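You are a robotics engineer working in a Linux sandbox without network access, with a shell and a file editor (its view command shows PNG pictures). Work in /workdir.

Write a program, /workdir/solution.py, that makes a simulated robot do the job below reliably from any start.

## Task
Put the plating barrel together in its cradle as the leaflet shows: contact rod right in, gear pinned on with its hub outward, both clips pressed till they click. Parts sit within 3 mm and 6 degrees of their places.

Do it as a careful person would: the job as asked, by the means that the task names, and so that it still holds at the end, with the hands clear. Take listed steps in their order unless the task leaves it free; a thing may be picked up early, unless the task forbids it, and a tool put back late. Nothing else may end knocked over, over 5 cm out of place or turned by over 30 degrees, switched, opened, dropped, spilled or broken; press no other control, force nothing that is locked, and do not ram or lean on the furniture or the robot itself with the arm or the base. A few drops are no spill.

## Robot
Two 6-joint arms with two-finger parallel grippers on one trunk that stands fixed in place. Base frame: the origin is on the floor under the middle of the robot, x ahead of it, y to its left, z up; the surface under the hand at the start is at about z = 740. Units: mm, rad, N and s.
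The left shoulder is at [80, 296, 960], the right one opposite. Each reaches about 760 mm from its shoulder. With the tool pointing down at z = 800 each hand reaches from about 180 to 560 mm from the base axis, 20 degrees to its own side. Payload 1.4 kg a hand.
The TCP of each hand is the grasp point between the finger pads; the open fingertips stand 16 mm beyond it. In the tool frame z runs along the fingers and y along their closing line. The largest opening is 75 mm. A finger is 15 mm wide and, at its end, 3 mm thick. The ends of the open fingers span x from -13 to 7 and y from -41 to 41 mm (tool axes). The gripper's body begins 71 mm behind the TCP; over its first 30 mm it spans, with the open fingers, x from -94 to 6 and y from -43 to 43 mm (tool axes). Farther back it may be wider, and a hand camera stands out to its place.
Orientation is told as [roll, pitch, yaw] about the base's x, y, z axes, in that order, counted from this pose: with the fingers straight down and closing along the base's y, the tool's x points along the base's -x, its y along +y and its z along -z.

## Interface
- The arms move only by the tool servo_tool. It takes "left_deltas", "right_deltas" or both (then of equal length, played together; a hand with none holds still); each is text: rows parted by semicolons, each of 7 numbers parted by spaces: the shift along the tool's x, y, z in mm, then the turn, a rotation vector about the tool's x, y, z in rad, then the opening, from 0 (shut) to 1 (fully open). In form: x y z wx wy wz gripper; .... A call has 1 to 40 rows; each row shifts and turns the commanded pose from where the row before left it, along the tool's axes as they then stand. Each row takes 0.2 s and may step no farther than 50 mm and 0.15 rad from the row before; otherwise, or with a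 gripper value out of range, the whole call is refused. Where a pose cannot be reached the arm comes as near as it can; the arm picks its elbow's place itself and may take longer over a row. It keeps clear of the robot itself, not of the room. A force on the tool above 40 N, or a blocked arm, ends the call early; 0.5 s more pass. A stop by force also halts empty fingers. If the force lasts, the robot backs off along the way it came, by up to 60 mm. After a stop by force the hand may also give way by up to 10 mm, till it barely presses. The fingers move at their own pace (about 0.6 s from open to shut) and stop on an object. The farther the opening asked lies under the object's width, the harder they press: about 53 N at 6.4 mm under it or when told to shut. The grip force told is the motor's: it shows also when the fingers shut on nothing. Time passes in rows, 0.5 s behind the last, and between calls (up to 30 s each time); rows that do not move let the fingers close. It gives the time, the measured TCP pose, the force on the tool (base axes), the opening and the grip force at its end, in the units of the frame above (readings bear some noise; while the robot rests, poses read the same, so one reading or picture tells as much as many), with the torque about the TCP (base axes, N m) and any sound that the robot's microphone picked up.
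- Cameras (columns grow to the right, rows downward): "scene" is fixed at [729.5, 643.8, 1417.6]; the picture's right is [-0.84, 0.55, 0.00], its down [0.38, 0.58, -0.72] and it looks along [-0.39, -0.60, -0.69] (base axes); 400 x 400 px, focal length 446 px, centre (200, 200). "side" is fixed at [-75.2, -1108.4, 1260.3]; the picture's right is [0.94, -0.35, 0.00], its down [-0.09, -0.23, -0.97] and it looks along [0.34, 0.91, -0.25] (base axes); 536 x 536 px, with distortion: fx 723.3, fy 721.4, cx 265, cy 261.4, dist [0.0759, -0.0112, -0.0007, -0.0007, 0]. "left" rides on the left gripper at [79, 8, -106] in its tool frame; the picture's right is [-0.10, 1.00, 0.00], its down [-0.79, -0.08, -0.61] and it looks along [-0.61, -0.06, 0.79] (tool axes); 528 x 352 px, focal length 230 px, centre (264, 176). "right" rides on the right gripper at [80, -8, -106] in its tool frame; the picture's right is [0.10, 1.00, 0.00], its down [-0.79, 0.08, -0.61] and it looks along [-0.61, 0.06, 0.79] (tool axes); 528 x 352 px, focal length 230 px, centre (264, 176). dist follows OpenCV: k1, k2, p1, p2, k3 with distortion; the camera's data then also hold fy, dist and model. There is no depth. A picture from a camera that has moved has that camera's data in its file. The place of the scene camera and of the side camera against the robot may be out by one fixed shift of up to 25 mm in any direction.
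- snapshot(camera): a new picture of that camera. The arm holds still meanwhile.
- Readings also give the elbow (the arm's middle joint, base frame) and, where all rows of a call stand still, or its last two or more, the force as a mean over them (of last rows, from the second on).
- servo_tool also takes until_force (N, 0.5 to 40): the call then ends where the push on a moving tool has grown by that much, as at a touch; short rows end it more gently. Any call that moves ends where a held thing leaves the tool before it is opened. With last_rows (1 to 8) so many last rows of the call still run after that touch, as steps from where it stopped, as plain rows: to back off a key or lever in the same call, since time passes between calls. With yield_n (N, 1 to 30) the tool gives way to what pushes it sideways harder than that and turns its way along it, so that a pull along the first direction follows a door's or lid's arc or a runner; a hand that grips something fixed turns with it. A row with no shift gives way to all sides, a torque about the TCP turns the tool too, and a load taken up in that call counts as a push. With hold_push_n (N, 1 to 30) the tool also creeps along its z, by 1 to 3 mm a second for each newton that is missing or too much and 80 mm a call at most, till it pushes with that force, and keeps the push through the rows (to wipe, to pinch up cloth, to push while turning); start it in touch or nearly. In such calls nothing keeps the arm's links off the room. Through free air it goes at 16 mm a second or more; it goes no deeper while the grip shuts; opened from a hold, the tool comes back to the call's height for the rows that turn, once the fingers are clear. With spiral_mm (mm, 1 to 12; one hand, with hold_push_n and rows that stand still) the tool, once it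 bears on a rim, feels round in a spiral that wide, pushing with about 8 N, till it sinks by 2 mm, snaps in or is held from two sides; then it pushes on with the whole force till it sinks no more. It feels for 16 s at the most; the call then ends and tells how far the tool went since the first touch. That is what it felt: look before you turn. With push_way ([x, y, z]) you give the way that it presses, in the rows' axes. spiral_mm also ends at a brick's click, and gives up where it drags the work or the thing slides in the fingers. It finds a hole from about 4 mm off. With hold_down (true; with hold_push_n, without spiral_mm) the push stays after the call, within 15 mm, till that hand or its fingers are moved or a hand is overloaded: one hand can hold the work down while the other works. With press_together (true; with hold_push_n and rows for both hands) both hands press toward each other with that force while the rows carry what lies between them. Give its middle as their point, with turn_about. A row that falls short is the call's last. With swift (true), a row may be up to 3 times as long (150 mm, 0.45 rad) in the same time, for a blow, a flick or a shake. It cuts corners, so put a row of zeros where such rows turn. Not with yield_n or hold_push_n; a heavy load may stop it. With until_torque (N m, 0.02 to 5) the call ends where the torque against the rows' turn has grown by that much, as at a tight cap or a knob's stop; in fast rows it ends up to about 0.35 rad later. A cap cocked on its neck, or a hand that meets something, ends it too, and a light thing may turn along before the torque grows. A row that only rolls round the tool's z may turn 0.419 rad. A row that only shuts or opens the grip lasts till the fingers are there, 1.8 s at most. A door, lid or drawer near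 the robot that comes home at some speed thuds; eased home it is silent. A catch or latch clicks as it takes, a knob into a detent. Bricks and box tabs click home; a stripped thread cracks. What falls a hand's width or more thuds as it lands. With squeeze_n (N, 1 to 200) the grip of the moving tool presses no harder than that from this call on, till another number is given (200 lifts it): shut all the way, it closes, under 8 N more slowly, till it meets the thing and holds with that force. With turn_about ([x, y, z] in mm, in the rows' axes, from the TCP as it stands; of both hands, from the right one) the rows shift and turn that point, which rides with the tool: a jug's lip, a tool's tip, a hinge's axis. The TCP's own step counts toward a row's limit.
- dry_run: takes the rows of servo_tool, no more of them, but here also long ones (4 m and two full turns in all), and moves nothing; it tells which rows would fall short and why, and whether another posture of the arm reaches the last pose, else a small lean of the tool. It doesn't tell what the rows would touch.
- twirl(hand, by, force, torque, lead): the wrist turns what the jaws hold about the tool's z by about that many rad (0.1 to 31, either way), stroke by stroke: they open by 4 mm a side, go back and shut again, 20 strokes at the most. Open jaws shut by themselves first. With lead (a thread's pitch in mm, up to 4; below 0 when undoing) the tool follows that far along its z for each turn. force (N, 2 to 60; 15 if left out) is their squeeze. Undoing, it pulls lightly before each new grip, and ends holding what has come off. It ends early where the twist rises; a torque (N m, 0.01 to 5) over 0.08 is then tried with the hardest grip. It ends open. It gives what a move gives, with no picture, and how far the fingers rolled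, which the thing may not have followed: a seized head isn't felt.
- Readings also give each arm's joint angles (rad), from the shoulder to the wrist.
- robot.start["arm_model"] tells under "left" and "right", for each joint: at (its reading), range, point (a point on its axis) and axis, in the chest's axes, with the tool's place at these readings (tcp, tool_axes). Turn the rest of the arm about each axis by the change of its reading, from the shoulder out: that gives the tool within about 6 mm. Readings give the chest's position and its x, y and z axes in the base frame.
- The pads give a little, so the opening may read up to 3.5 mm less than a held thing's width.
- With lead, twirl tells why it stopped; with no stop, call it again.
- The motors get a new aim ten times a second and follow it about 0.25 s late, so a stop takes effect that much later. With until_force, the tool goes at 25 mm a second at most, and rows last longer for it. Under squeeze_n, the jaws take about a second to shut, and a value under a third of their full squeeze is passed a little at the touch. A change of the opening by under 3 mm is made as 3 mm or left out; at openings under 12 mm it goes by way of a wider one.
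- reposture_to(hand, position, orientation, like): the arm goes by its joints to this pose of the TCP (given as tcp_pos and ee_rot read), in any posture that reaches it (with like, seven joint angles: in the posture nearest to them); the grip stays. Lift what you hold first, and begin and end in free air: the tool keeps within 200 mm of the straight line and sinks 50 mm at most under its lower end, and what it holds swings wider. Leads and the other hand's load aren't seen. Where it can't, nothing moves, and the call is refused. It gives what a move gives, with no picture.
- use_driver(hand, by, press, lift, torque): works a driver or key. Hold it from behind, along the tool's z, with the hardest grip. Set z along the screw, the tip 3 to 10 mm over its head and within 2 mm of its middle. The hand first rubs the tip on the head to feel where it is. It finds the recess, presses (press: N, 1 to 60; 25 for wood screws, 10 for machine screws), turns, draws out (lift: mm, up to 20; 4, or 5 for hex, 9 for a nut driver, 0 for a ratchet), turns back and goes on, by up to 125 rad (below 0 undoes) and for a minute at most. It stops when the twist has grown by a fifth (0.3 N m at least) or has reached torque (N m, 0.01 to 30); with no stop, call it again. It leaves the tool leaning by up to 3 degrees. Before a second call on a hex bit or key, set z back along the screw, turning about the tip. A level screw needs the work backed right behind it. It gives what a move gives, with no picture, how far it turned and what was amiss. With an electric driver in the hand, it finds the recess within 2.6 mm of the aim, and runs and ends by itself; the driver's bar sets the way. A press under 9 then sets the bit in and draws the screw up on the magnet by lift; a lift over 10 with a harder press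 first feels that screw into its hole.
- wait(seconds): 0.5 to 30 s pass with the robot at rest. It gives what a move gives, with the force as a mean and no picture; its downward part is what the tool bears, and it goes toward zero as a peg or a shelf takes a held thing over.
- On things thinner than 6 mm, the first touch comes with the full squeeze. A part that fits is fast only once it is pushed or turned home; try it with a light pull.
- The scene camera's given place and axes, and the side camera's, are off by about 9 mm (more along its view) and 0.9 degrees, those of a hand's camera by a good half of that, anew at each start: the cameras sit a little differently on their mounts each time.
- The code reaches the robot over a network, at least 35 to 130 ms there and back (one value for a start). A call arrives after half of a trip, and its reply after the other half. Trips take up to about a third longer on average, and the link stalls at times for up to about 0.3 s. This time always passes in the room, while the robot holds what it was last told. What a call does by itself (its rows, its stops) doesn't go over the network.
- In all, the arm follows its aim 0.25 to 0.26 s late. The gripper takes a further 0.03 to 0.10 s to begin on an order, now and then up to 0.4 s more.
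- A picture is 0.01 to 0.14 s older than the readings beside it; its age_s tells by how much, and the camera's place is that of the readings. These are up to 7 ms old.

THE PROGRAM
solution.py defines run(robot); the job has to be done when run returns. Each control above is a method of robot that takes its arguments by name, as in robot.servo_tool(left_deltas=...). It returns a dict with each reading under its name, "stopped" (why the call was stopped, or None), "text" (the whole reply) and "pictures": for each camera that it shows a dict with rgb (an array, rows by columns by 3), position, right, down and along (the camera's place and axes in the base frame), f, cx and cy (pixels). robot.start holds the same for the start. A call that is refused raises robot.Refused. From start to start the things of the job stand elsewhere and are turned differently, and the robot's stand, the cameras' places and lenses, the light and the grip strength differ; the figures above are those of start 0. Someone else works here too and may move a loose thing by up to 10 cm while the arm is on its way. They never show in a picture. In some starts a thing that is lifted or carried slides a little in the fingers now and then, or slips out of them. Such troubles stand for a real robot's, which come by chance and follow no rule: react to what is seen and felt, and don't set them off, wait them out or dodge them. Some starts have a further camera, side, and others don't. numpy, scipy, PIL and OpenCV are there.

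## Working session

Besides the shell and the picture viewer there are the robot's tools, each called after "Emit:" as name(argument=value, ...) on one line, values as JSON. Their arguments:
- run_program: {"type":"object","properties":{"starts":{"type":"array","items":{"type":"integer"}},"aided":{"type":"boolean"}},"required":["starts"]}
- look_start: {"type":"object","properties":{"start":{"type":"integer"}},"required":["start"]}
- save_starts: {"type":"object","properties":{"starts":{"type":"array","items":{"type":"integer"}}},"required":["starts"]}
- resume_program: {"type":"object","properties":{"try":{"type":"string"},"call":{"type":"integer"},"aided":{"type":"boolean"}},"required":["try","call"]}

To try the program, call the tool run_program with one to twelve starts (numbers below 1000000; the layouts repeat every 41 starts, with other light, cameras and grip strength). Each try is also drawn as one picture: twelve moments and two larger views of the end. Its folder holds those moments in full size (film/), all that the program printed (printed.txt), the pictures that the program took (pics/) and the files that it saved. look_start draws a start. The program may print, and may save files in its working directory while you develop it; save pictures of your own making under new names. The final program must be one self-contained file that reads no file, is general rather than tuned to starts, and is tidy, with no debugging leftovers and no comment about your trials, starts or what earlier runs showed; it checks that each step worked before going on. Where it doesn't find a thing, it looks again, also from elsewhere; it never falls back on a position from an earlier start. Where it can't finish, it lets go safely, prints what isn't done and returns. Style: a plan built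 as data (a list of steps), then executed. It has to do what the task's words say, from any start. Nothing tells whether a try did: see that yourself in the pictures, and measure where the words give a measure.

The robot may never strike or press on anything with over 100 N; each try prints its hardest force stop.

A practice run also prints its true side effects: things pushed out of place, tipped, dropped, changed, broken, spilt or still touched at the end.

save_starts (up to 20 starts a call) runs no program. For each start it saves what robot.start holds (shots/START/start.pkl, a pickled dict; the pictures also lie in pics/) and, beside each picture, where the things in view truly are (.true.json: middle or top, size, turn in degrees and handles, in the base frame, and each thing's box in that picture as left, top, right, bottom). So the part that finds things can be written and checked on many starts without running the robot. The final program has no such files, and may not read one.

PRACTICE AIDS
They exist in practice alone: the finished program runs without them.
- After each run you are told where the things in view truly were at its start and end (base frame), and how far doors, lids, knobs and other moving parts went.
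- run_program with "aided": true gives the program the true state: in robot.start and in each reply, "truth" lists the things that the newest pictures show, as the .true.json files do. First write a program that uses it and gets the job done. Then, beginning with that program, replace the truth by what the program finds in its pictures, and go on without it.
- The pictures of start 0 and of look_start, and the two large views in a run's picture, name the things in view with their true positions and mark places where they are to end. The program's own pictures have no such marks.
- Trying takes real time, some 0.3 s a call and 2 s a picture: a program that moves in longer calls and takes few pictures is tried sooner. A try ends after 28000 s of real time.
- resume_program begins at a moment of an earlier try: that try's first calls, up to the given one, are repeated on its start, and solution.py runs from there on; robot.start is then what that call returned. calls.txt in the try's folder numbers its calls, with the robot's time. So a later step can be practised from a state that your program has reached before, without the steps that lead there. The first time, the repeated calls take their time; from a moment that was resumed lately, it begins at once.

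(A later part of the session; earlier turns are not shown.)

```bash
cd /workdir && cat src/a_geometry.py src/c_arms.py src/d_things.py
```

```text
import itertools
from contextlib import suppress
from dataclasses import dataclass

import cv2
import numpy as np
from scipy.optimize import least_squares
from scipy.spatial import ConvexHull
from scipy.spatial.transform import Rotation

HANDS = ("left", "right")
DEG = np.pi / 180
EX, EY, EZ = np.eye(3)


# ---------------------------------------------------------------- geometry

def unit(v):
    v = np.asarray(v, float)
    return v / (np.linalg.norm(v, axis=-1, keepdims=True) + 1e-12)


def shift(x, y=None, z=None):
    p = np.asarray(x, float) if y is None else np.stack(np.broadcast_arrays(x, y, z), -1)
    M = np.tile(np.eye(4), p.shape[:-1] + (1, 1))
    M[..., :3, 3] = p
    return M


def spin(axis, angle):
    """The turn about axis 0, 1 or 2; like most helpers here it also takes whole arrays."""
    M = np.tile(np.eye(4), np.shape(angle) + (1, 1))
    i, j = (axis + 1) % 3, (axis + 2) % 3
    M[..., i, i] = M[..., j, j] = np.cos(angle)
    M[..., j, i] = np.sin(angle)
    M[..., i, j] = -M[..., j, i]
    return M


def frame(axes, origin):
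    M = shift(origin)
    M[..., :3, :3] = Rotation.from_matrix(axes).as_matrix()
    return M


def twist(x):
    x = np.asarray(x, float)
    M = shift(x[..., :3])
    M[..., :3, :3] = Rotation.from_rotvec(x[..., 3:]).as_matrix()
    return M


def untwist(M):
    return np.concatenate([M[..., :3, 3], Rotation.from_matrix(M[..., :3, :3]).as_rotvec()], -1)


def inv(M):
    out = np.zeros_like(M)
    out[..., :3, :3] = np.swapaxes(M[..., :3, :3], -1, -2)
    out[..., :3, 3:] = -out[..., :3, :3] @ M[..., :3, 3:]
    out[..., 3, 3] = 1
    return out


def put(M, points):
    return np.asarray(points, float) @ np.swapaxes(M[..., :3, :3], -1, -2) + (
        M[..., None, :3, 3] if M.ndim > 2 else M[:3, 3])


def gap(A, B):
    """Distance and angle between two poses."""
    chord = np.linalg.norm(A[..., :3, :3] - B[..., :3, :3], axis=(-1, -2))
    return np.linalg.norm(A[..., :3, 3] - B[..., :3, 3], axis=-1), 2 * np.arcsin(np.minimum(1, chord / np.sqrt(8)))


def between(A, B, steps):
    return A @ twist(np.outer(np.arange(1, steps + 1) / steps, untwist(inv(A) @ B)))


def combos(*values):
    return [np.ravel(g) for g in np.meshgrid(*values, indexing="ij")]


def circle(centre, axis, radius, n):
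    axis = unit(axis)
    u = unit(np.cross(axis, EZ if abs(axis[2]) < 0.9 else EX))
    t = np.arange(n) * 2 * np.pi / n
    return centre + radius * (np.outer(np.cos(t), u) + np.outer(np.sin(t), np.cross(axis, u)))


def corners(x, y, z):
    return np.array(list(itertools.product(x, y, z)), float)


def faces(points):
    planes = ConvexHull(points).equations
    return planes[np.unique(np.round(planes, 3), axis=0, return_index=True)[1]]


def bound(points):
    """The middle and the radius of a ball around the points."""
    middle = (points.min(0) + points.max(0)) / 2
    return np.r_[middle, np.linalg.norm(points - middle, axis=1).max()]


def sure(*deviations):
    return np.diag(1 / np.array(deviations, float) ** 2)


def turned(information, M):
    """What is known of a pose in an outer frame, told in the frame M."""
    R = np.kron(np.eye(2), M[:3, :3])
    R[:3, 3:] = np.cross(M[:3, 3], M[:3, :3].T).T
    return R.T @ information @ R


def chained(*informations):
    """What is known of a pose that suffers from all of these errors."""
    return np.linalg.inv(sum(np.linalg.inv(each + sure(99, 99, 99, 1, 1, 1)) for each in informations))


def about(point, M):
    """The move M, carried out about a point."""
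    return shift(point) @ M @ shift(-np.asarray(point, float))


def spread_out(points, n):
    """n of the points, far from each other."""
    chosen, far = [], np.linalg.norm(points - points.mean(0), axis=1)
    for _ in range(n):
        chosen.append(points[far.argmax()])
        near = np.linalg.norm(points - chosen[-1], axis=1)
        far = near if len(chosen) == 1 else np.minimum(far, near)
    return np.array(chosen)


HERE = np.eye(4)
DOWN = spin(1, np.pi)
EXACT = sure(*[0.01] * 3, *[0.0001] * 3)


# ---------------------------------------------------------------- arm kinematics
# A posture: the shoulder's yaw, three pitches (shoulder, elbow, wrist), the wrist's side swing and its roll.

LOW = np.array([-2.55, -1.536, -1.536, -3.107, -1.536, -2.06])
HIGH = np.array([2.55, 2.059, 1.483, -0.035, 1.536, 2.06])
LINKS = shift([(0, 0, 0), (20, 0, 0), (0, 0, 264), (245, 0, 60), (0, 0, -74), (0, 0, 0)])
AXES = (2, 1, 1, 1, 0, 2)
FLANGE = DOWN @ shift(44, 0, 166.3)


def chain(base, posture):
    """The frames of the six joints and of the tool."""
    frames = [base]
    for k in range(6):
        frames.append(frames[-1] @ LINKS[k] @ spin(AXES[k], posture[..., k]))
    return frames[1:] + [frames[-1] @ FLANGE]


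def solve(base, tool):
    """The posture for a tool pose, and by how many radians it stays inside the joints' ranges."""
    wrist = inv(base) @ tool @ inv(FLANGE)
    x, y, z = np.moveaxis(wrist[..., :3, 3], -1, 0)
    yaw = np.arctan2(y, x)
    R = spin(2, -yaw) @ wrist
    pitch = np.arctan2(R[..., 0, 2], R[..., 2, 2])
    swing = -np.arcsin(np.clip(R[..., 1, 2], -1, 1))
    roll = np.arctan2(R[..., 1, 0], R[..., 1, 1])
    out, up = np.hypot(x, y) - 20 + 74 * np.sin(pitch), z + 74 * np.cos(pitch)
    upper, fore = 264, np.hypot(245, 60)
    cosine = (out ** 2 + up ** 2 - upper ** 2 - fore ** 2) / (2 * upper * fore)
    bend = np.arccos(np.clip(cosine, -1, 1))
    shoulder = np.arctan2(out, up) - np.arctan2(fore * np.sin(bend), upper + fore * np.cos(bend))
    elbow = bend - np.arctan2(245, 60)
    posture = np.stack([yaw, shoulder, elbow, pitch - shoulder - elbow, swing, roll], -1)
    room = np.minimum(posture - LOW, HIGH - posture).min(-1)
    return posture, np.minimum(room, 0.6 * (bend - 0.22))


def read_pose(reply, hand):
    return frame(Rotation.from_euler("xyz", reply[hand + "_ee_rot"]).as_matrix(), reply[hand + "_tcp_pos"]) @ DOWN
# ---------------------------------------------------------------- the arms' bodies and their errors

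def finger_points():
    """Points on one finger (y counts outward from its pad), each with the room it is given."""
    rows = []
    for z, back, thick, room in ((18, -8, 2.4, 0), (12, -13, 3.3, 0), (5, -19, 4.4, 0.5), (-3, -27, 5.5, 1),
                                 (-12, -35, 6.7, 1.5), (-22, -43, 11, 2.5), (-32, -53, 15.5, 3.5),
                                 (-44, -66, 21, 5), (-56, -84, 25, 6)):
        xs = np.linspace(6, back, 2 + int((6 - back) / (10 + 2 * room)))
        rows += [(x + 1.4, y, z - 1.8, room) for x in xs for y in (room, thick)]
    return np.array(rows)


FINGER = finger_points()
PALM = np.array([(x, y, -84, 19) for x in (-80, -56, -32, -8) for y in (-29, 0, 29)]
                + [(x, y, z, 6.6) for x in (-91, 3) for y in (-40, 0, 40) for z in (-71, -98)]
                + [(-44, 0, z, 36) for z in (-115, -140, -170, -195)] + [(-82, 0, -108, 17)]
                + [(87, y, -117, 20) for y in (-7, 7)] + [(x, 0, -119, 15.5) for x in (8, 32, 56)], float)
LIMBS = {1: [(0, 0, z, 55) for z in (110, 160, 210, 264)],
         2: [(x, 0, 60, 48) for x in (0, 50, 100, 150, 200, 245)],
         3: [(0, 0, -30, 48), (62, 0, -74, 46)]}


def hand_balls(width):
    return np.vstack([PALM] + [FINGER * [1, s, 1, 1] + [0, s * width / 2, 0, 0] for s in (1, -1)])


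def gravity_loads(base, posture):
    """About how far the arm's own weight bends each joint, or takes up its play, from -1 to 1."""
    frames = chain(base, posture)
    torques = np.zeros(np.shape(posture))
    for link, middle, weight in ((1, (0, 0, 150), 12), (2, (130, 0, 50), 10), (3, (20, 0, -60), 7), (5, (0, 0, -60), 8)):
        at = frames[link][..., :3, :3] @ np.array(middle, float) + frames[link][..., :3, 3]
        for k in range(1, link + 1):
            moment = np.cross(at - frames[k][..., :3, 3], [0, 0, -weight])
            torques[..., k] += (moment * frames[k][..., :3, AXES[k]]).sum(-1) / 1000
    return np.tanh(torques / [1, 20, 12, 0.3, 0.2, 1])


class Arm:
    """One arm: what it reads, what it was told, and where that truly puts its tool."""

    DOUBT = np.array([5, 3, 3, 0.005, 0.012, 0.003] + [0.04] * 6 + [1e-5, 0.02, 0.02, 0.005, 0.006, 1e-5])

    def __init__(self, hand, start):
        self.hand = hand
        self.side = 1 if hand == "left" else -1
        axis = np.add(start["chest position"], start["arm_model"][hand]["point"][0])
        self.base = shift(axis[0], axis[1], start["chest position"][2])
        self.errors = np.zeros(18)
        self.mount = nominal_mount(self.side)
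        self.cast = np.array([0.03, 0.15])
        self.opening = 75.0
        self.thing = self.held = self.gripped = None
        self.way_out = None
        self.read(start)
        self.forget_command()
        self.park = np.array([0.45 * self.side, -0.35, -0.1, -0.95, 0, 0])

    def read(self, reply):
        self.posture = solve(self.base, read_pose(reply, self.hand))[0]
        self.width = reply[self.hand + "_gripper_width"]
        self.force = np.array(reply.get(self.hand + "_mean force", reply[self.hand + "_force"]))

    def forget_command(self):
        """told is the pose last commanded, aimed the posture meant by it, and trim the allowance for the joints' lag."""
        self.told, self.aimed, self.trim = chain(self.base, self.posture)[-1], self.posture, np.zeros(6)

    @property
    def load(self):
        """Balls that fill what the hand holds, in the tool's frame."""
        if self.thing:
            return np.c_[put(self.held, self.thing.kind.balls[:, :3]), self.thing.kind.balls[:, 3]]

    def frames(self, posture, errors=None):
        """The true frames; the errors are those of the stand, of the joints' zeros and of the joints' give."""
        e = self.errors if errors is None else errors
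        return chain(self.base @ twist(e[:6]), posture + e[6:12] + e[12:] * gravity_loads(self.base, posture))

    def tool(self):
        return self.frames(self.posture)[-1]

    def reach(self, tool):
        """The readings at which the tool truly has this pose, and their room to the joints' ends."""
        e = self.errors
        true, room = solve(self.base @ twist(e[:6]), tool)
        posture = true - e[6:12]
        posture = posture - e[12:] * gravity_loads(self.base, posture)
        return posture, np.minimum(room, np.minimum(posture - LOW, HIGH - posture).min(-1))

    def balls(self, posture, width, load=None):
        """Balls that fill the arm, the hand and its load: middles and radii."""
        frames = self.frames(posture)
        groups = [(frames[k], np.array(rows, float)) for k, rows in LIMBS.items()]
        groups.append((frames[-1], np.vstack([hand_balls(width)] + ([] if load is None else [load]))))
        return (np.concatenate([put(M, rows[:, :3]) for M, rows in groups], -2),
                np.concatenate([rows[:, 3] for _, rows in groups]))


def clearance(middles, radii, obstacles, enough=60.0):
    """The least distance of each set of balls from obstacles: (shape, pose, growth) each."""
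    if middles.size > 300000:
        pieces = [np.array_split(each, 2) for each in (middles, np.broadcast_to(radii, middles.shape[:-1]))]
        return np.concatenate([clearance(*piece, obstacles, enough) for piece in zip(*pieces)])
    points, radii = middles.reshape(-1, 3), np.broadcast_to(radii, middles.shape[:-1]).ravel()
    least = np.full(len(points), enough)
    for shape, pose, grow in obstacles:
        ball = bound(np.vstack(shape.hulls))
        near = np.flatnonzero(np.linalg.norm(points - put(pose, ball[:3]), axis=1) - radii < ball[3] + enough)
        local = put(inv(pose), points[near]).T
        distance = np.min([(planes[:, :3] @ local + planes[:, 3:]).max(0) for planes in shape.solids], 0)
        least[near] = np.minimum(least[near], distance - radii[near] - grow)
    return least.reshape(middles.shape[:-1]).min(-1)


# ---------------------------------------------------------------- the parts and the plan

TABLE = 740.0
LIFT = 42.0
DRUM, LEAFLET = drum_shape(), leaflet_shape()
JIG = blocks(((84, 116), (-216, -184), (-68, -41)), ((-74, 74), (-13, 13), (-68, -60)))  # pin stand, cradle's lugs
PAD_SPOTS = ((-2, 4), (-1, 8), (2, 11), (-3, 11), (3, 13.5), (-3, 13.5), (6, 15.5))


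@dataclass(eq=False)
class Pinch:
    """A way to take a part between the pads, told in the part's frame."""

    point: tuple
    closing: np.ndarray
    way: np.ndarray        # where the fingers point when the hand is upright
    width: float
    leans: tuple = (12,)   # the best leans of the hand toward its camera's side, in degrees
    cost: float = 0.0
    short: float = 0.0     # how far before the seat the fingers have to let go; infinite if it won't do for seating


class Kind:
    """A kind of part.

    paint: for each tint, the solids that show it; it is sought by the first. turns: the turns that leave it as it is.
    rests: how it can lie on the table, the usual way first. holder: what it stands in when it rests that way.
    twins: moves after which it looks much the same, but isn't.
    tip: the point that enters first. heel: (point, opening) where fingertips can push it home.
    plain: whether the camera of the hand that holds it shows well enough how it stands to the drum.
    """

    def __init__(self, name, shape, paint, turns, rests, pinches, tip, heel, holder=None, twins=(), plain=True):
        self.name, self.shape, self.tints, self.turns, self.rests = name, shape, list(paint), turns, rests
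        self.tip, self.heel, self.holder, self.twins, self.plain = np.array(tip, float), heel, holder, twins, plain
        draw = np.random.default_rng(0).dirichlet
        inside = [draw([0.6 / len(hull) ** 0.5] * len(hull), 300) @ hull for hull in shape.hulls]
        self.size = np.ptp(np.vstack(shape.hulls), axis=0).max()
        self.middle = (np.vstack(shape.hulls).min(0) + np.vstack(shape.hulls).max(0)) / 2
        marks = [spread_out(np.vstack([0.85 * inside[k] + 0.15 * shape.hulls[k].mean(0) for k in solids]), 30 // len(paint))
                 for solids in paint.values()]
        self.marks, self.anchor = np.vstack(marks), marks[0].mean(0)
        self.balls = np.c_[spread_out(np.vstack(shape.hulls + inside), 40), np.full(40, 2.0)]
        rows = []
        for pinch, sign, lean, (x, z) in itertools.product(pinches, (1, -1), range(-84, 85, 6), PAD_SPOTS):
            upright = frame(np.c_[np.cross(sign * pinch.closing, pinch.way), sign * pinch.closing, pinch.way], pinch.point)
            leaning = min(1.5, *(abs(lean - best) / 25 + 0.3 * rank for rank, best in enumerate(pinch.leans)))
            rows.append((upright @ spin(1, -lean * DEG) @ shift(-x, 0, -z), pinch.width, pinch.short,
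                         pinch.cost + leaning + z / 10 + abs(x - lean / 12) / 30 + (z > 15)))
        grips, widths, shorts, costs = map(np.array, zip(*rows))
        near, free = [(shape, HERE, 0)] + [(holder, HERE, 2)] * bool(holder), np.zeros(len(grips), bool)
        for width in set(widths):
            balls = hand_balls(width + 1.5)
            balls = np.vstack([balls] + [balls[balls[:, 2] > 0] - [0, 0, back, 0] for back in (2, 4)])
            free[widths == width] = clearance(put(grips[widths == width], balls[:, :3]), balls[:, 3], near, 1.0) > 0.1
        self.grips, self.widths, self.shorts, self.costs = grips[free], widths[free], shorts[free], costs[free]


def turns_about(axis, n):
    return spin(axis, np.arange(n) * 2 * np.pi / n)


BAFFLE = Kind(
    "baffle", baffle_shape(), {"blue": [0]}, turns_about(2, 2),
    rests=[shift(0, 0, 45.5), shift(0, 0, 2) @ spin(0, 90 * DEG)],
    pinches=[Pinch((0, 0, 33), EY, -EZ, 3.5), Pinch((0, 0, 33), EY, -EZ, 3.5, (36,), cost=0.6, short=16),
             Pinch((0, 0, 35), EX, -EZ, 41, cost=0.9, short=24)],
    tip=(0, 0, -40.4), heel=((0, 0, 40.4), 0), plain=False,
    holder=blocks(((-27, 27), (3, 16), (-45.5, -17)), ((-27, 27), (-16, -3), (-45.5, -17))))
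ROD = Kind(
    "contact rod", rod_shape(), {"yellow": [0], "grey": [2]}, turns_about(1, 4),
    rests=[shift(0, 0, 15), shift(0, 0, 9) @ spin(0, 3 * DEG)],
    pinches=[Pinch((0, 16, 1.5), EX, -EZ, 18, (30,))] + [
        Pinch((0, -20, 0), roll[:3, 0], -roll[:3, 2], 6, (24,), cost=0.8, short=42)
        for roll in spin(1, np.array([-36, -26, -14, 14, 26, 36]) * DEG)],
    tip=(0, -137, 0), heel=((0, 30, 0), 0), plain=False,
    holder=blocks(((-13, 13), (-113, 27), (-15, -9)), ((-13, 13), (-96, -86), (-9, -3))))
GEAR = Kind(
    "gear", gear_shape(), {"yellow": [0, 1]}, turns_about(2, 4),
    rests=[HERE, shift(0, 0, 18) @ spin(0, np.pi)],
    pinches=[Pinch((0, 0, 14), turn[:3, 0], -EZ, 26, (40, -33)) for turn in turns_about(2, 24)[:12]],
    tip=(0, 0, 0), heel=((0, 0, 18), 16), twins=turns_about(2, 28)[1:7])
PIN = Kind(
    "pin", pin_shape(), {"green": [0]}, turns_about(2, 24),
    rests=[shift(0, 0, 6.4) @ spin(1, 90 * DEG)],
    pinches=[Pinch((0, 0, 11), EY, EX, 13, (33,)), Pinch((0, 0, -1.6), EZ, EX, 41.3, cost=0.5, short=np.inf)] + [
        Pinch((0, 0, 10), spin(0, skew * DEG)[:3, 1], EX, width, cost=cost, short=np.inf)
        for skew, width, cost in ((20, 19, 0.6), (-20, 19, 0.6), (40, 23, 0.9), (-40, 23, 0.9))] + [
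        Pinch((0, 0, -1), spin(0, skew * DEG)[:3, 1], EX, 42, cost=1.2, short=np.inf) for skew in (68, -68)],
    tip=(0, 0, -22.3), heel=((0, 0, 19), 0), twins=[about((0, 0, 9.5), spin(0, np.pi))])
DOOR = Kind(
    "door", door_shape(), {"cream": [0], "red": [3, 4, 5, 6]}, turns_about(2, 2),
    rests=[shift(0, 0, 6), shift(0, 0, 16.5) @ spin(1, 140 * DEG)],
    pinches=[Pinch((0, 0, 13), EX, -EZ, 12), Pinch((0, 0, 13), EY, -EZ, 32, cost=0.4)] + [
        Pinch((0, y, 2), EX, -EZ, 50, cost=0.8, short=np.inf) for y in (-48, 48)],
    tip=(0, 0, -6), heel=((0, 0, 20), 0), plain=False)
CLIP = Kind(
    "clip", clip_shape(), {"red": [0, 1, 2, 3]}, turns_about(2, 2),
    rests=[shift(0, 0, 13.4), shift(0, 0, 7) @ spin(0, 90 * DEG), shift(0, 0, 17.5) @ spin(0, np.pi)],
    pinches=[Pinch((0, 0, 11), EX, -EZ, 16), Pinch((0, 0, 16.5), EY, -EZ, 14, cost=0.6)],
    tip=(0, 0, -13.4), heel=((0, 0, 17.5), 0))
KINDS = (GEAR, BAFFLE, DOOR, ROD, PIN, CLIP)


@dataclass(eq=False)
class Step:
    """One part to be put in. Seat and way are told in the drum's frame, depths back from the seat."""

    name: str
    kind: Kind
    seat: np.ndarray
    way: np.ndarray
    entry: float           # the depth at which the tip meets the mouth
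    plays: tuple           # how far apart the tries lie, along x and across it, in feeling for the mouth and behind it
    force: float           # the push that it gets at the seat
    view: tuple = None     # from where its depth is seen best, to either side
    throat: float = 5.0    # how far behind the mouth it is surely guided
    slotted: bool = False  # it runs in a narrow slot, and could also go down beside it
    ajar: tuple = ()       # moves from the seat to where it may come to rest beside it
    clicks: bool = False   # it is home when it is heard to click


PLAN = [
    Step("baffle into its slot", BAFFLE, shift(0, 0, 3.5), -EZ, 88.9, ((1.5, 0), (1.4, 2.4)), 4, (0, 0.6, 0.8),
         throat=18, slotted=True),
    Step("contact rod right in", ROD, shift(0, 96, 0), -EY, 136, ((2.8, 2.8),) * 2, 9, (0.6, 0.1, 0.8)),
    Step("gear onto the shaft, hub outward", GEAR, shift(0, -85, 0) @ spin(0, 90 * DEG), EY, 34, ((1.4, 1.4),) * 2, 7,
         (0.5, 0.35, 0.8)),
    Step("pin through the shaft", PIN, shift(0, -111.5, 6), -EZ, 22.3, ((2.4, 2.4),) * 2, 4, (0.65, 0.45, 0.6)),
    Step("door onto the collar", DOOR, shift(0, 0, 52), -EZ, 6, ((1.5, 1.5),) * 2, 5, (0.75, 0.2, 0.6),
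         ajar=[turn @ twist(move) @ turn for turn in DOOR.turns for move in (
             (0, 4, 3, 0.044, 0, 0), (0, 7, 3, 0.044, 0, 0), (3.5, 0, 3, 0, -0.13, 0), (3.5, 4, 6, 0, 0, 0), (3.5, -4, 6, 0, 0, 0))]),
    Step("clip at the gear's end", CLIP, shift(0, -45, 57), -EZ, 12.4, ((1.6, 0), (0, 1.4)), 23, clicks=True),
    Step("clip at the rod's end", CLIP, shift(0, 45, 57), -EZ, 12.4, ((1.6, 0), (0, 1.4)), 23, clicks=True),
]


@dataclass(eq=False)
class Thing:
    """One part in the room, as it was last seen."""

    kind: Kind
    pose: np.ndarray = None
    trust: float = 0.0
    state: str = "loose"   # or "held", or "placed"
    sight: object = None
    moved: bool = False
    upset: bool = False    # it may no longer rest in the usual way
    detours: int = 0
    shunned: np.ndarray = 0.0    # counts against the grips that have been tried on it
    lift: float = LIFT     # the height from which it is approached, and to which it is lifted

    @property
    def middle(self):
        return put(self.pose, self.kind.middle)
```

```bash
cd /workdir && cat src/e_motion.py src/g_look.py
```

```text
# ---------------------------------------------------------------- moving

class Trouble(Exception):
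    """A move or a step did not come off."""


class NoWay(Trouble):
    """A move was not begun."""


TROUBLES = (Trouble, ValueError, IndexError)    # the last two arise where a search leaves nothing to choose from


def ease(n):
    """Fractions of a way, for n rows that start and end softly."""
    t = np.arange(1, n + 1) / n
    return t * t * (3 - 2 * t)


def thread(stations, fractions):
    """Postures along a way of straight pieces in joint space."""
    stations = np.array(stations)
    lengths = np.linalg.norm(np.diff(stations, axis=0) * [3, 3, 2.5, 1.5, 1.3, 1], axis=1) + 1e-9
    ends = np.r_[0, np.cumsum(lengths)]
    return np.stack([np.interp(fractions * ends[-1], ends, column) for column in stations.T], -1)


class Mover:
    """Moves the arms between the obstacles that are known."""

    def __init__(self, robot):
        self.robot = robot
        self.arms = {hand: Arm(hand, robot.start) for hand in HANDS}
        self.random = np.random.default_rng(0)
        self.things = [Thing(step.kind) for step in PLAN]
        self.fixtures = {"robot": (blocks(((-70, 175), (-440, 440), (790, 850)), ((-110, 10), (-60, 60), (790, 1700))), HERE)}
        self.clicked = False

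    def other(self, arm):
        return self.arms["right" if arm.hand == "left" else "left"]

    def obstacles(self, but=()):
        fixed = [(shape, pose, 0) for name, (shape, pose) in self.fixtures.items() if name not in but]
        return fixed + [(thing.kind.shape, thing.pose, 3 * (thing.state == "loose")) for thing in self.things
                        if thing.pose is not None and thing.state != "held" and thing not in but]

    def room(self, arm, postures, width, load=None, but=(), alone=False):
        """How far the arm stays from everything. Only the fingers and their load may come down to the table."""
        middles, radii = arm.balls(postures, width, load)
        least = clearance(middles, radii, self.obstacles(but))
        if "table" not in but:
            least = np.minimum(least, (middles[..., 2] - radii - TABLE - 8 * (radii > 6.5)).min(-1))
        if not alone:
            other = self.other(arm)
            centres, sizes = other.balls(other.posture, other.opening, other.load)
            for k in np.flatnonzero((sizes > 15) | (np.arange(len(sizes)) % 9 == 0)):
                distance = np.linalg.norm(middles - centres[k], axis=-1) - radii
                least = np.minimum(least, distance.min(-1) - max(sizes[k], 20))
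        return least

    def send(self, arm, poses):
        """Command these poses of the tool, one a row."""
        for first in range(0, len(poses), 40):
            some = poses[first:first + 40]
            rows = np.c_[untwist(inv(np.concatenate([[arm.told], some[:-1]])) @ some), np.full(len(some), arm.opening / 75)]
            text = ";".join(" ".join(f"{value:.6f}" for value in row) for row in rows)
            try:
                reply = self.robot.servo_tool(**{arm.hand + "_deltas": text})
            except self.robot.Refused as refusal:
                raise Trouble(f"the {arm.hand} arm refused a move ({refusal})") from refusal
            for each in self.arms.values():
                each.read(reply)
            arm.told = some[-1]
            self.clicked |= any(word in str(reply.get("heard")) for word in ("snap", "click"))
            if reply["stopped"] or "out of reach" in reply["text"]:
                arm.forget_command()
                raise Trouble(f"the {arm.hand} arm stopped short ({reply['stopped'] or 'out of reach'})")
            if arm.thing and arm.width < min(5, arm.gripped / 2):
                arm.forget_command()
                raise Trouble(f"the {arm.thing.kind.name} slipped out of the fingers")

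    def follow(self, arm, postures, rest=2):
        poses = shift(arm.trim[:3]) @ chain(arm.base, postures)[-1] @ twist(arm.trim * [0, 0, 0, 1, 1, 1])
        before = np.concatenate([[arm.told], poses[:-1]])
        far, turn = gap(before, poses)
        pieces = np.ceil(np.maximum(far / 44, turn / 0.135) + 1e-9).astype(int)
        self.send(arm, np.concatenate([*map(between, before, poses, pieces)] + [poses[-1:]] * rest))
        arm.aimed = postures[-1]

    def glide(self, arm, tool, pace=10.0, rest=1):
        """Take the tool straight to a pose, by about pace mm a row."""
        start = arm.frames(arm.aimed)[-1]
        far, turn = gap(start, tool)
        way = start @ twist(np.outer(ease(2 + int(max(far, turn * 250) / pace)), untwist(inv(start) @ tool)))
        postures, reach = arm.reach(way)
        if reach[-1] < 0.012 or reach.min() < 0:
            raise Trouble(f"the {arm.hand} arm cannot reach there")
        self.follow(arm, postures, rest)

    def miss(self, arm, tool, point, free=np.zeros(3), give=np.inf):
        """What the readings miss of a pose at a point of the tool, but for so much give along a free direction."""
        miss = put(tool, point) - put(arm.tool(), point)
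        return miss - free * np.clip(miss @ free, -give, give)

    def correct(self, arm, tool, point, miss, slack=0.0):
        """Trim the command by a miss at a point of the tool; the first millimetres of slack are left as they are."""
        now = arm.tool()
        miss = unit(miss) * max(0, np.linalg.norm(miss) - slack)
        turn = untwist(inv(now) @ tool)[3:] * (0 if slack else 0.4)
        limits = np.array([9, 9, 9, 0.04, 0.04, 0.04])
        arm.trim = np.clip(arm.trim + np.r_[0.7 * miss - now[:3, :3] @ np.cross(turn, point), turn], -limits, limits)

    def aim(self, arm, tool, point, tries, *free):
        """Glide to a pose and work off the joints' lag."""
        self.glide(arm, tool)
        for _ in range(tries):
            miss = self.miss(arm, tool, point, *free)
            if np.linalg.norm(miss) < 0.75:
                break
            self.correct(arm, tool, point, miss)
            self.glide(arm, tool, rest=0)

    def route(self, arm, goal, margin):
        """A way to a posture that keeps the margin wherever its two ends allow."""
        def room(postures):
            return self.room(arm, postures, max(arm.opening, arm.width), arm.load)

        ends = np.array([arm.posture, goal])
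        tools = arm.frames(ends)[-1]
        at_ends = np.minimum(room(ends), margin) - 2
        lifted = []
        for end, tool in zip(ends, tools):
            postures, reach = arm.reach(shift(0, 0, np.arange(0, 200, 30)) @ tool)
            lifted.append([end] + [p for p, r in zip(postures[1:], reach[1:]) if r > 0.05])
        for attempt in range(400):
            if attempt < 7:
                via = [some[min(attempt, len(some) - 1)] for some in lifted]
            else:
                first, last = (some[self.random.integers(len(some))] for some in lifted)
                high = [p + self.random.normal(size=6) * min(0.5, 0.004 * attempt) for p in (first, last)]
                for posture, tuck in zip(high, self.random.uniform(0, min(1, attempt / 60), 2)):
                    posture[1:4] += tuck * (np.array([-0.2, 0.0, -0.8]) - posture[1:4])
                via = [first, *np.clip(high, LOW + 0.08, HIGH - 0.08), last]
            way = [ends[0], *via, goal]
            postures = thread(way, np.linspace(0, 1, 70))
            distance, turn = gap(arm.frames(postures)[-1][:, None], tools)
            allowed = (at_ends + 0.12 * np.maximum(distance, 100 * turn)).min(1).clip(max=margin)
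            allowed = np.minimum(allowed, allowed * (1 if attempt < 200 else 0.6))
            if (postures[:, 2] > -1.25).all() and (room(postures) >= allowed - 0.5).all():
                return way
        raise NoWay(f"no free way for the {arm.hand} arm")

    def travel(self, arm, goal, margin=22.0):
        way = self.route(arm, goal, margin)
        poses = chain(arm.base, thread(way, np.linspace(0, 1, 41)))[-1]
        far, turn = gap(poses[:-1], poses[1:])
        arm.trim = np.zeros(6)
        self.follow(arm, thread(way, ease(3 + int(np.maximum(far / 32, turn / 0.11).sum()))))
        far, turn = gap(arm.told, chain(arm.base, arm.posture)[-1])
        if far > 14 or turn > 0.09:
            arm.forget_command()
            self.follow(arm, goal[None])

    def park(self, arm):
        if np.abs(arm.posture - arm.park).max() > 0.1:
            self.travel(arm, arm.park)

    def grip(self, arm, opening):
        arm.opening = float(np.clip(opening, 0, 75))
        self.send(arm, np.array([arm.told] * 2))


def from_above(steepness):
    return lambda directions: -np.abs(directions[:, 2] - steepness)


class Looker(Mover):
    """Finds the drum, by it the errors of the arms and of their cameras, and then the loose parts."""

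    def __init__(self, robot):
        super().__init__(robot)
        self.sights = [Sight(arm, robot.start["pictures"][hand]) for hand, arm in self.arms.items()]
        self.drum, self.hints = None, []
        unknown = blocks(((200, 1200), (-900, 900), (TABLE, TABLE + 130)))
        unknown.solid([(x, y, z) for x, z in ((510, TABLE), (1200, TABLE), (1200, 1660)) for y in (-900, 900)])
        self.fixtures["unknown"] = (unknown, HERE)

    def snap(self, arm):
        return Sight(arm, self.robot.snapshot(camera=arm.hand)["pictures"][arm.hand])

    def in_the_way(self, but=()):
        """The things that are known well enough to count as covers."""
        fixed = [each for name, each in self.fixtures.items() if name not in ("robot", "unknown", *but)]
        return fixed + [(thing.kind.shape, thing.pose) for thing in self.things
                        if thing.trust > 0.2 and thing.state != "held" and thing not in but]

    def vantages(self, arm, target, distances, margin, count=1500):
        """Free postures in which the hand's camera has the target clear of the fingers, and the camera's poses."""
        draw = self.random.uniform
        turns = (spin(2, draw(-np.pi, np.pi, count)) @ spin(0, self.random.normal(0, 0.35, count))
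                 @ spin(1, draw(-0.9, 0.7, count)) @ DOWN @ arm.mount)
        rays = unit(np.c_[draw(-0.25, 0.25, count), draw(-0.42, -0.2, count), np.ones(count)])
        turns[:, :3, 3] = target
        cameras = turns @ shift(-rays * draw(*distances, (count, 1)))
        postures, reach = arm.reach(cameras @ inv(arm.mount))
        good = (reach > 0.12) & (postures[:, 2] > -1.1)
        good[good] = self.room(arm, postures[good], 75, alone=not self.other(arm).thing) > margin
        return postures[good], cameras[good]

    def take(self, arm):
        """Make way for this arm, unless the other is at work."""
        if not self.other(arm).thing:
            self.park(self.other(arm))

    def look_at(self, target, distances, liking, but=()):
        """Take a picture of the target with a free hand; liking rates the directions from the target to the camera."""
        blockers, choices = self.in_the_way(but), []
        blockers += [(gripper_shape(arm.side, arm.width), arm.tool()) for arm in self.arms.values() if arm.thing]
        for arm in [arm for arm in self.arms.values() if not arm.thing]:
            postures, cameras = self.vantages(arm, target, distances, 24)
            merits = (liking(unit(cameras[:, :3, 3] - target)) + self.random.normal(0, 0.04, len(cameras))
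                      - 0.06 * np.abs(postures - arm.posture).max(1) + 0.1 * arm.side * np.tanh((target[1] - self.drum[1, 3]) / 100))
            choices += [(merits[k], arm, postures[k], cameras[k, :3, 3]) for k in np.argsort(-merits)[:60]]
        unblocked = ((arm, posture) for _, arm, posture, eye in sorted(choices, key=lambda choice: -choice[0])
                     if not any(shape.hides(put(inv(pose), eye), put(inv(pose), target[None]))[0] for shape, pose in blockers))
        for arm, posture in itertools.islice(unblocked, 3):
            self.take(arm)
            arm.opening = 75
            with suppress(NoWay):
                self.travel(arm, posture)
                return self.snap(arm)
        return self.look_at(target, 1.3 * np.array(distances), liking, but) if distances[0] < 250 else None

    # ---- the drum and the arms' errors

    def seat_camera(self, arm):
        """Where the camera sits on the hand, from the fingers in its pictures."""
        pictures = [s.picture for s in self.sights if s.arm is arm and s.width > 74]
        edges = gripper_shape(arm.side, 75)
        edges.solids = []
        nominal = inv(nominal_mount(arm.side))
        moves = shift(*combos(np.arange(-12, 12.1, 1.5), np.arange(-12, 12.1, 1.5), np.arange(-21, 22, 3)))
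        guesses = [inv(arm.mount)] + pictures[-1].search(edges, nominal, moves, keep=2)
        fits = [Fit(edges, pictures, (), guess, nominal, sure(8, 8, 8, 0.008, 0.008, 0.008), BLURS) for guess in guesses]
        arm.mount = inv(max(fits, key=lambda fit: fit.quality).pose)

    def spot_drum(self, sight, places, reach):
        prior = sure(*[reach] * 3, *[reach / 600] * 3)
        fit = max((sight.fit(DRUM, place, sight.covers(), prior, reach, (4, *BLURS)) for place in places),
                  key=lambda fit: fit.quality * min(1, fit.amount / 100))
        if fit.quality > 0.37 and fit.amount > 100:
            sight.drum = fit
        return sight.drum

    def calibrate(self):
        """The drum's place and the arms' errors that best explain all sights of the drum."""
        groups = []
        for arm in self.arms.values():
            seen = [s for s in self.sights if s.arm is arm and s.drum]
            spread = [np.linalg.inv(s.drum.information + sure(*[9] * 3, *[0.05] * 3))
                      + np.diag(np.square([0.4] * 3 + [0.002] * 3)) for s in seen]
            groups.append((arm, np.array([s.posture for s in seen]), np.array([s.drum.pose for s in seen]), spread))

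        def unpack(x):
            return shift(x[36], x[37], TABLE + 68) @ spin(2, x[38]), x[:36].reshape(2, 18) * Arm.DOUBT

        def misses(x):
            drum, errors = unpack(x)
            out = [x[:36]]
            for (arm, postures, views, spread), e in zip(groups, errors):
                if len(views):
                    miss = untwist(inv(arm.frames(postures, e)[-1] @ arm.mount @ views) @ drum)
                    out.append(np.linalg.solve(np.linalg.cholesky(spread), miss[..., None]).ravel())
            return np.concatenate(out)

        guess = np.r_[np.concatenate([arm.errors / Arm.DOUBT for arm in self.arms.values()]), self.drum[:2, 3], 0]
        self.drum, errors = unpack(least_squares(misses, guess, loss="soft_l1", f_scale=2.5, x_scale="jac").x)
        for arm, e in zip(self.arms.values(), errors):
            arm.errors = e
        self.fixtures.update(drum=(DRUM, self.drum), jig=(JIG, self.drum))

    def find_drum(self):
        middle = (490, 50, TABLE + 68)
        places = shift(*combos((-95, 0, 95), (-100, 0, 100), [0])) @ shift(middle)
        for attempt in range(6):
            arm = self.arms[HANDS[attempt % 2]]
            postures, cameras = self.vantages(arm, middle, (340, 400), 40)
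            steep = unit(cameras[:, :3, 3] - middle)[:, 2]
            self.take(arm)
            self.travel(arm, postures[np.argmax(steep - 0.15 * np.abs(postures - arm.posture).max(1))], 40)
            sight = self.snap(arm)
            self.sights.append(sight)
            self.seat_camera(arm)
            if self.spot_drum(sight, places, 60):
                self.drum = sight.camera @ sight.drum.pose
                self.calibrate()
                unknown = blocks(((-300, 600), (-900, 900), (-68, 22)))
                unknown.solid([(x, y, z) for x, z in ((130, -68), (325, 200), (600, 200), (600, -68)) for y in (-330, 330)])
                self.fixtures["unknown"] = (unknown, self.drum)
                return
        raise Trouble("the drum was not found")

    def learn_arm(self, arm, wanted=7):
        """Look at the drum in very different postures."""
        self.take(arm)
        for attempt in range(wanted + 5):
            seen = [s.posture for s in self.sights if s.arm is arm and s.drum]
            if len(seen) >= wanted:
                break
            margin = 25 if len(seen) > 2 else 45
            postures, _ = self.vantages(arm, self.drum[:3, 3], (210, 330), margin)
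            novelty = np.linalg.norm((postures[:, None] - np.array(seen or [arm.posture])) * [3, 2, 2, 1, 1.5, 0.7], axis=2)
            effort = np.abs(postures - arm.posture).max(1)
            self.travel(arm, postures[np.argmax(np.minimum(novelty.min(1), 2.2) * bool(seen) - 0.35 * effort)], margin)
            self.sights.append(self.snap(arm))
            if not seen:
                self.seat_camera(arm)
            if self.spot_drum(self.sights[-1], [self.drum], 20 if len(seen) > 2 else 45):
                self.calibrate()
        if len(seen) < 4:
            raise Trouble(f"the {arm.hand} camera did not show the drum")
        self.seat_camera(arm)
        self.calibrate()
        self.learn_cast(arm)

    def learn_cast(self, arm):
        """The chroma that this camera gives to the lit parts of the drum."""
        points, samples = put(self.drum, np.c_[tuple(combos(range(-21, 22, 7), range(-66, 67, 6), (0, 20, 45)))]), []
        for sight in self.sights:
            if sight.arm is arm and sight.drum:
                pixels = sight.picture.project(put(inv(sight.camera), points[sight.shows(points, sight.covers())]))
                light = sight.picture.at(sight.picture.rgb, pixels).max(1)
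                samples.append(sight.picture.at(sight.picture.chroma, pixels)[(light > np.median(light)) & (light < 245)])
        arm.cast = np.median(np.vstack(samples), 0)

    def find_leaflet(self):
        """The leaflet is only an obstacle. Without a clear sight of it, all the room behind the drum counts as one."""
        x, y, yaw = combos(np.arange(125, 200, 4), np.arange(-130, 131, 5), np.arange(-5, 6) * DEG)
        poses, marks, total = self.drum @ shift(x, y, -68) @ spin(2, yaw), 0, 0
        for sight in self.sights:
            back = inv(sight.camera)
            points, _, normals, weights = sight.picture.outline(LEAFLET, back @ poses[len(poses) // 2],
                                                                sight.covers(self.in_the_way()))
            if len(points) > 10:
                marks += weights.sum() * sight.picture.agreement(sight.picture.project(put(back @ poses, points)),
                                                                 normals, weights, 2.5)
                total += weights.sum()
        if np.max(marks) > 0.3 * total:
            self.fixtures["leaflet"] = (LEAFLET, poses[np.argmax(marks)])
        else:
            behind = Shape(8.0)
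            behind.solid(put(poses[np.abs(x - 145) < 2], np.vstack(LEAFLET.hulls)).reshape(-1, 3).round())
            self.fixtures["leaflet"] = (behind, HERE)

    # ---- the loose parts

    def on_table(self, point):
        x, y, _ = put(inv(self.drum), point)
        return -200 < x < 400 and -560 < y < 340

    def scan(self, sight, kinds):
        """Bring the places of the loose parts of these kinds up to date from one picture."""
        for kind in kinds:
            things = [thing for thing in self.things if thing.kind is kind and thing.state == "loose"]
            covers = sight.covers(self.in_the_way(things), 2.0) if things else None
            for thing in things:
                if thing.pose is not None and sight.distance(thing.middle) < 330:
                    mark, pose = sight.judge(kind, thing.pose, covers, 5)
                    if mark > FAIR:
                        self.note(thing, sight, mark, pose)
                    elif sight.shows(put(thing.pose, kind.marks), covers).mean() > 0.8:
                        thing.trust *= 0.4
            for patch in sight.leads(kind, covers) if things else ():
                place = sight.on_level(patch, TABLE + 10).mean(0)
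                known = any(thing.sight is sight and sight.explains(kind, thing.pose, patch) > 0.6 for thing in things)
                if known and sight.distance(place) > 250 or not self.on_table(place):
                    continue
                mark, pose = sight.recognise(kind, kind.rests[0], patch, covers)
                for rest in kind.rests[1:] if any(thing.upset for thing in things) else ():
                    other, lying = sight.recognise(kind, rest, patch, covers)
                    if other > 1.15 * mark:
                        mark, pose = other / 1.1, lying
                if mark > FAIR:
                    near = [thing for thing in things if thing.pose is not None
                            and np.linalg.norm(thing.middle - put(pose, kind.middle)) < 0.45 * kind.size]
                    self.note(min(near or things, key=lambda thing: thing.trust), sight, mark, pose, True)
                elif mark > FAINT and not known:
                    self.hints.append((mark, kind, place))

    def note(self, thing, sight, mark, pose, rival=False):
        trust = mark * min(1, 240 / sight.distance(pose[:3, 3])) ** 0.5
        if trust > thing.trust * (1 if rival or thing.sight is sight else 0.85):
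            thing.pose, thing.trust, thing.sight = pose, trust, sight
            kind = thing.kind
            if kind.holder and abs(pose[2, 3] - TABLE - kind.rests[0][2, 3]) < 3.5 and not thing.moved:
                self.fixtures[kind.name + " holder"] = (kind.holder, pose)

    def search(self, missing, near=None, looks=16):
        """Look over the table, first around the place given and by turns at hints, while missing() lists any kinds."""
        spots = put(self.drum, np.c_[tuple(combos(range(-165, 300, 25), range(-480, 320, 25), [-58]))])
        centre, width = (put(self.drum, (0, -50, 0)), (170, 270)) if near is None else (near, (110, 110))
        unseen = 1 / (1 + (((spots - centre)[:, :2] / width) ** 2).sum(1)) ** 2
        unseen[clearance(spots[:, None], 0, [(*self.fixtures[name], 0) for name in ("drum", "leaflet")]) < 8] = 0
        close, visited = np.linalg.norm(spots[:, None] - spots, axis=2) < 110, []
        for look in range(looks):
            if not missing():
                break
            best = np.argmax((close @ unseen) * (unseen > 0.3 * unseen.max()))
            hints = [(mark, place) for mark, kind, place in self.hints
                     if kind in missing() and all(np.linalg.norm(place - other) > 40 for other in visited)]
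            if hints and look % 2 == (near is None):
                visited.append(max(hints, key=lambda hint: hint[0])[1])
                sight = self.look_at(visited[-1], (160, 230), from_above(0.92))
            else:
                sight = self.look_at(spots[best], (220, 300), from_above(0.95))
                unseen[close[best]] *= 0.8 if sight else 0.2
            if sight:
                self.scan(sight, KINDS)
                rays = spots - sight.camera[:3, 3]
                plain = (np.linalg.norm(rays, axis=1) < 380) & (unit(rays)[:, 2] < -0.6)
                unseen[plain & sight.shows(spots, sight.covers(self.in_the_way(), 6))] *= 0.12
        self.hints.clear()

    def survey(self):
        self.find_drum()
        for arm in self.arms.values():
            self.learn_arm(arm)
        self.find_leaflet()
        self.sights.clear()
        self.search(lambda: [thing.kind for thing in self.things if thing.trust < FAIR], looks=10)
        del self.fixtures["unknown"]

    def locate(self, kind):
        """A loose part of this kind, freshly seen from close by."""
        things = [thing for thing in self.things if thing.kind is kind and thing.state == "loose"]

        def likeliest():
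            return max(things, key=lambda thing: thing.trust)

        def missing():
            return [kind] * int(likeliest().trust < 0.15)

        for _ in range(6):
            if missing():
                lost = likeliest()
                lost.upset = True
                self.search(missing, None if lost.pose is None else lost.middle)
            if missing():
                break
            thing, reach = likeliest(), 120 + 0.5 * kind.size
            self.hints.clear()
            sight = self.look_at(thing.middle, (reach, reach + 50), from_above(0.75 if kind is BAFFLE else 0.92), things)
            if sight:
                for each in things:
                    each.trust = min(each.trust, FAIR)
                self.scan(sight, [kind] + [other for other in KINDS if other is not kind])
                if likeliest().sight is sight and likeliest().trust > FAIR:
                    thing = likeliest()
                    thing.pose = sight.tell_apart(kind, thing.pose, sight.covers(self.in_the_way([thing])))
                    return thing
            thing.trust *= 0.75
        raise Trouble(f"the {kind.name} was not found")
```

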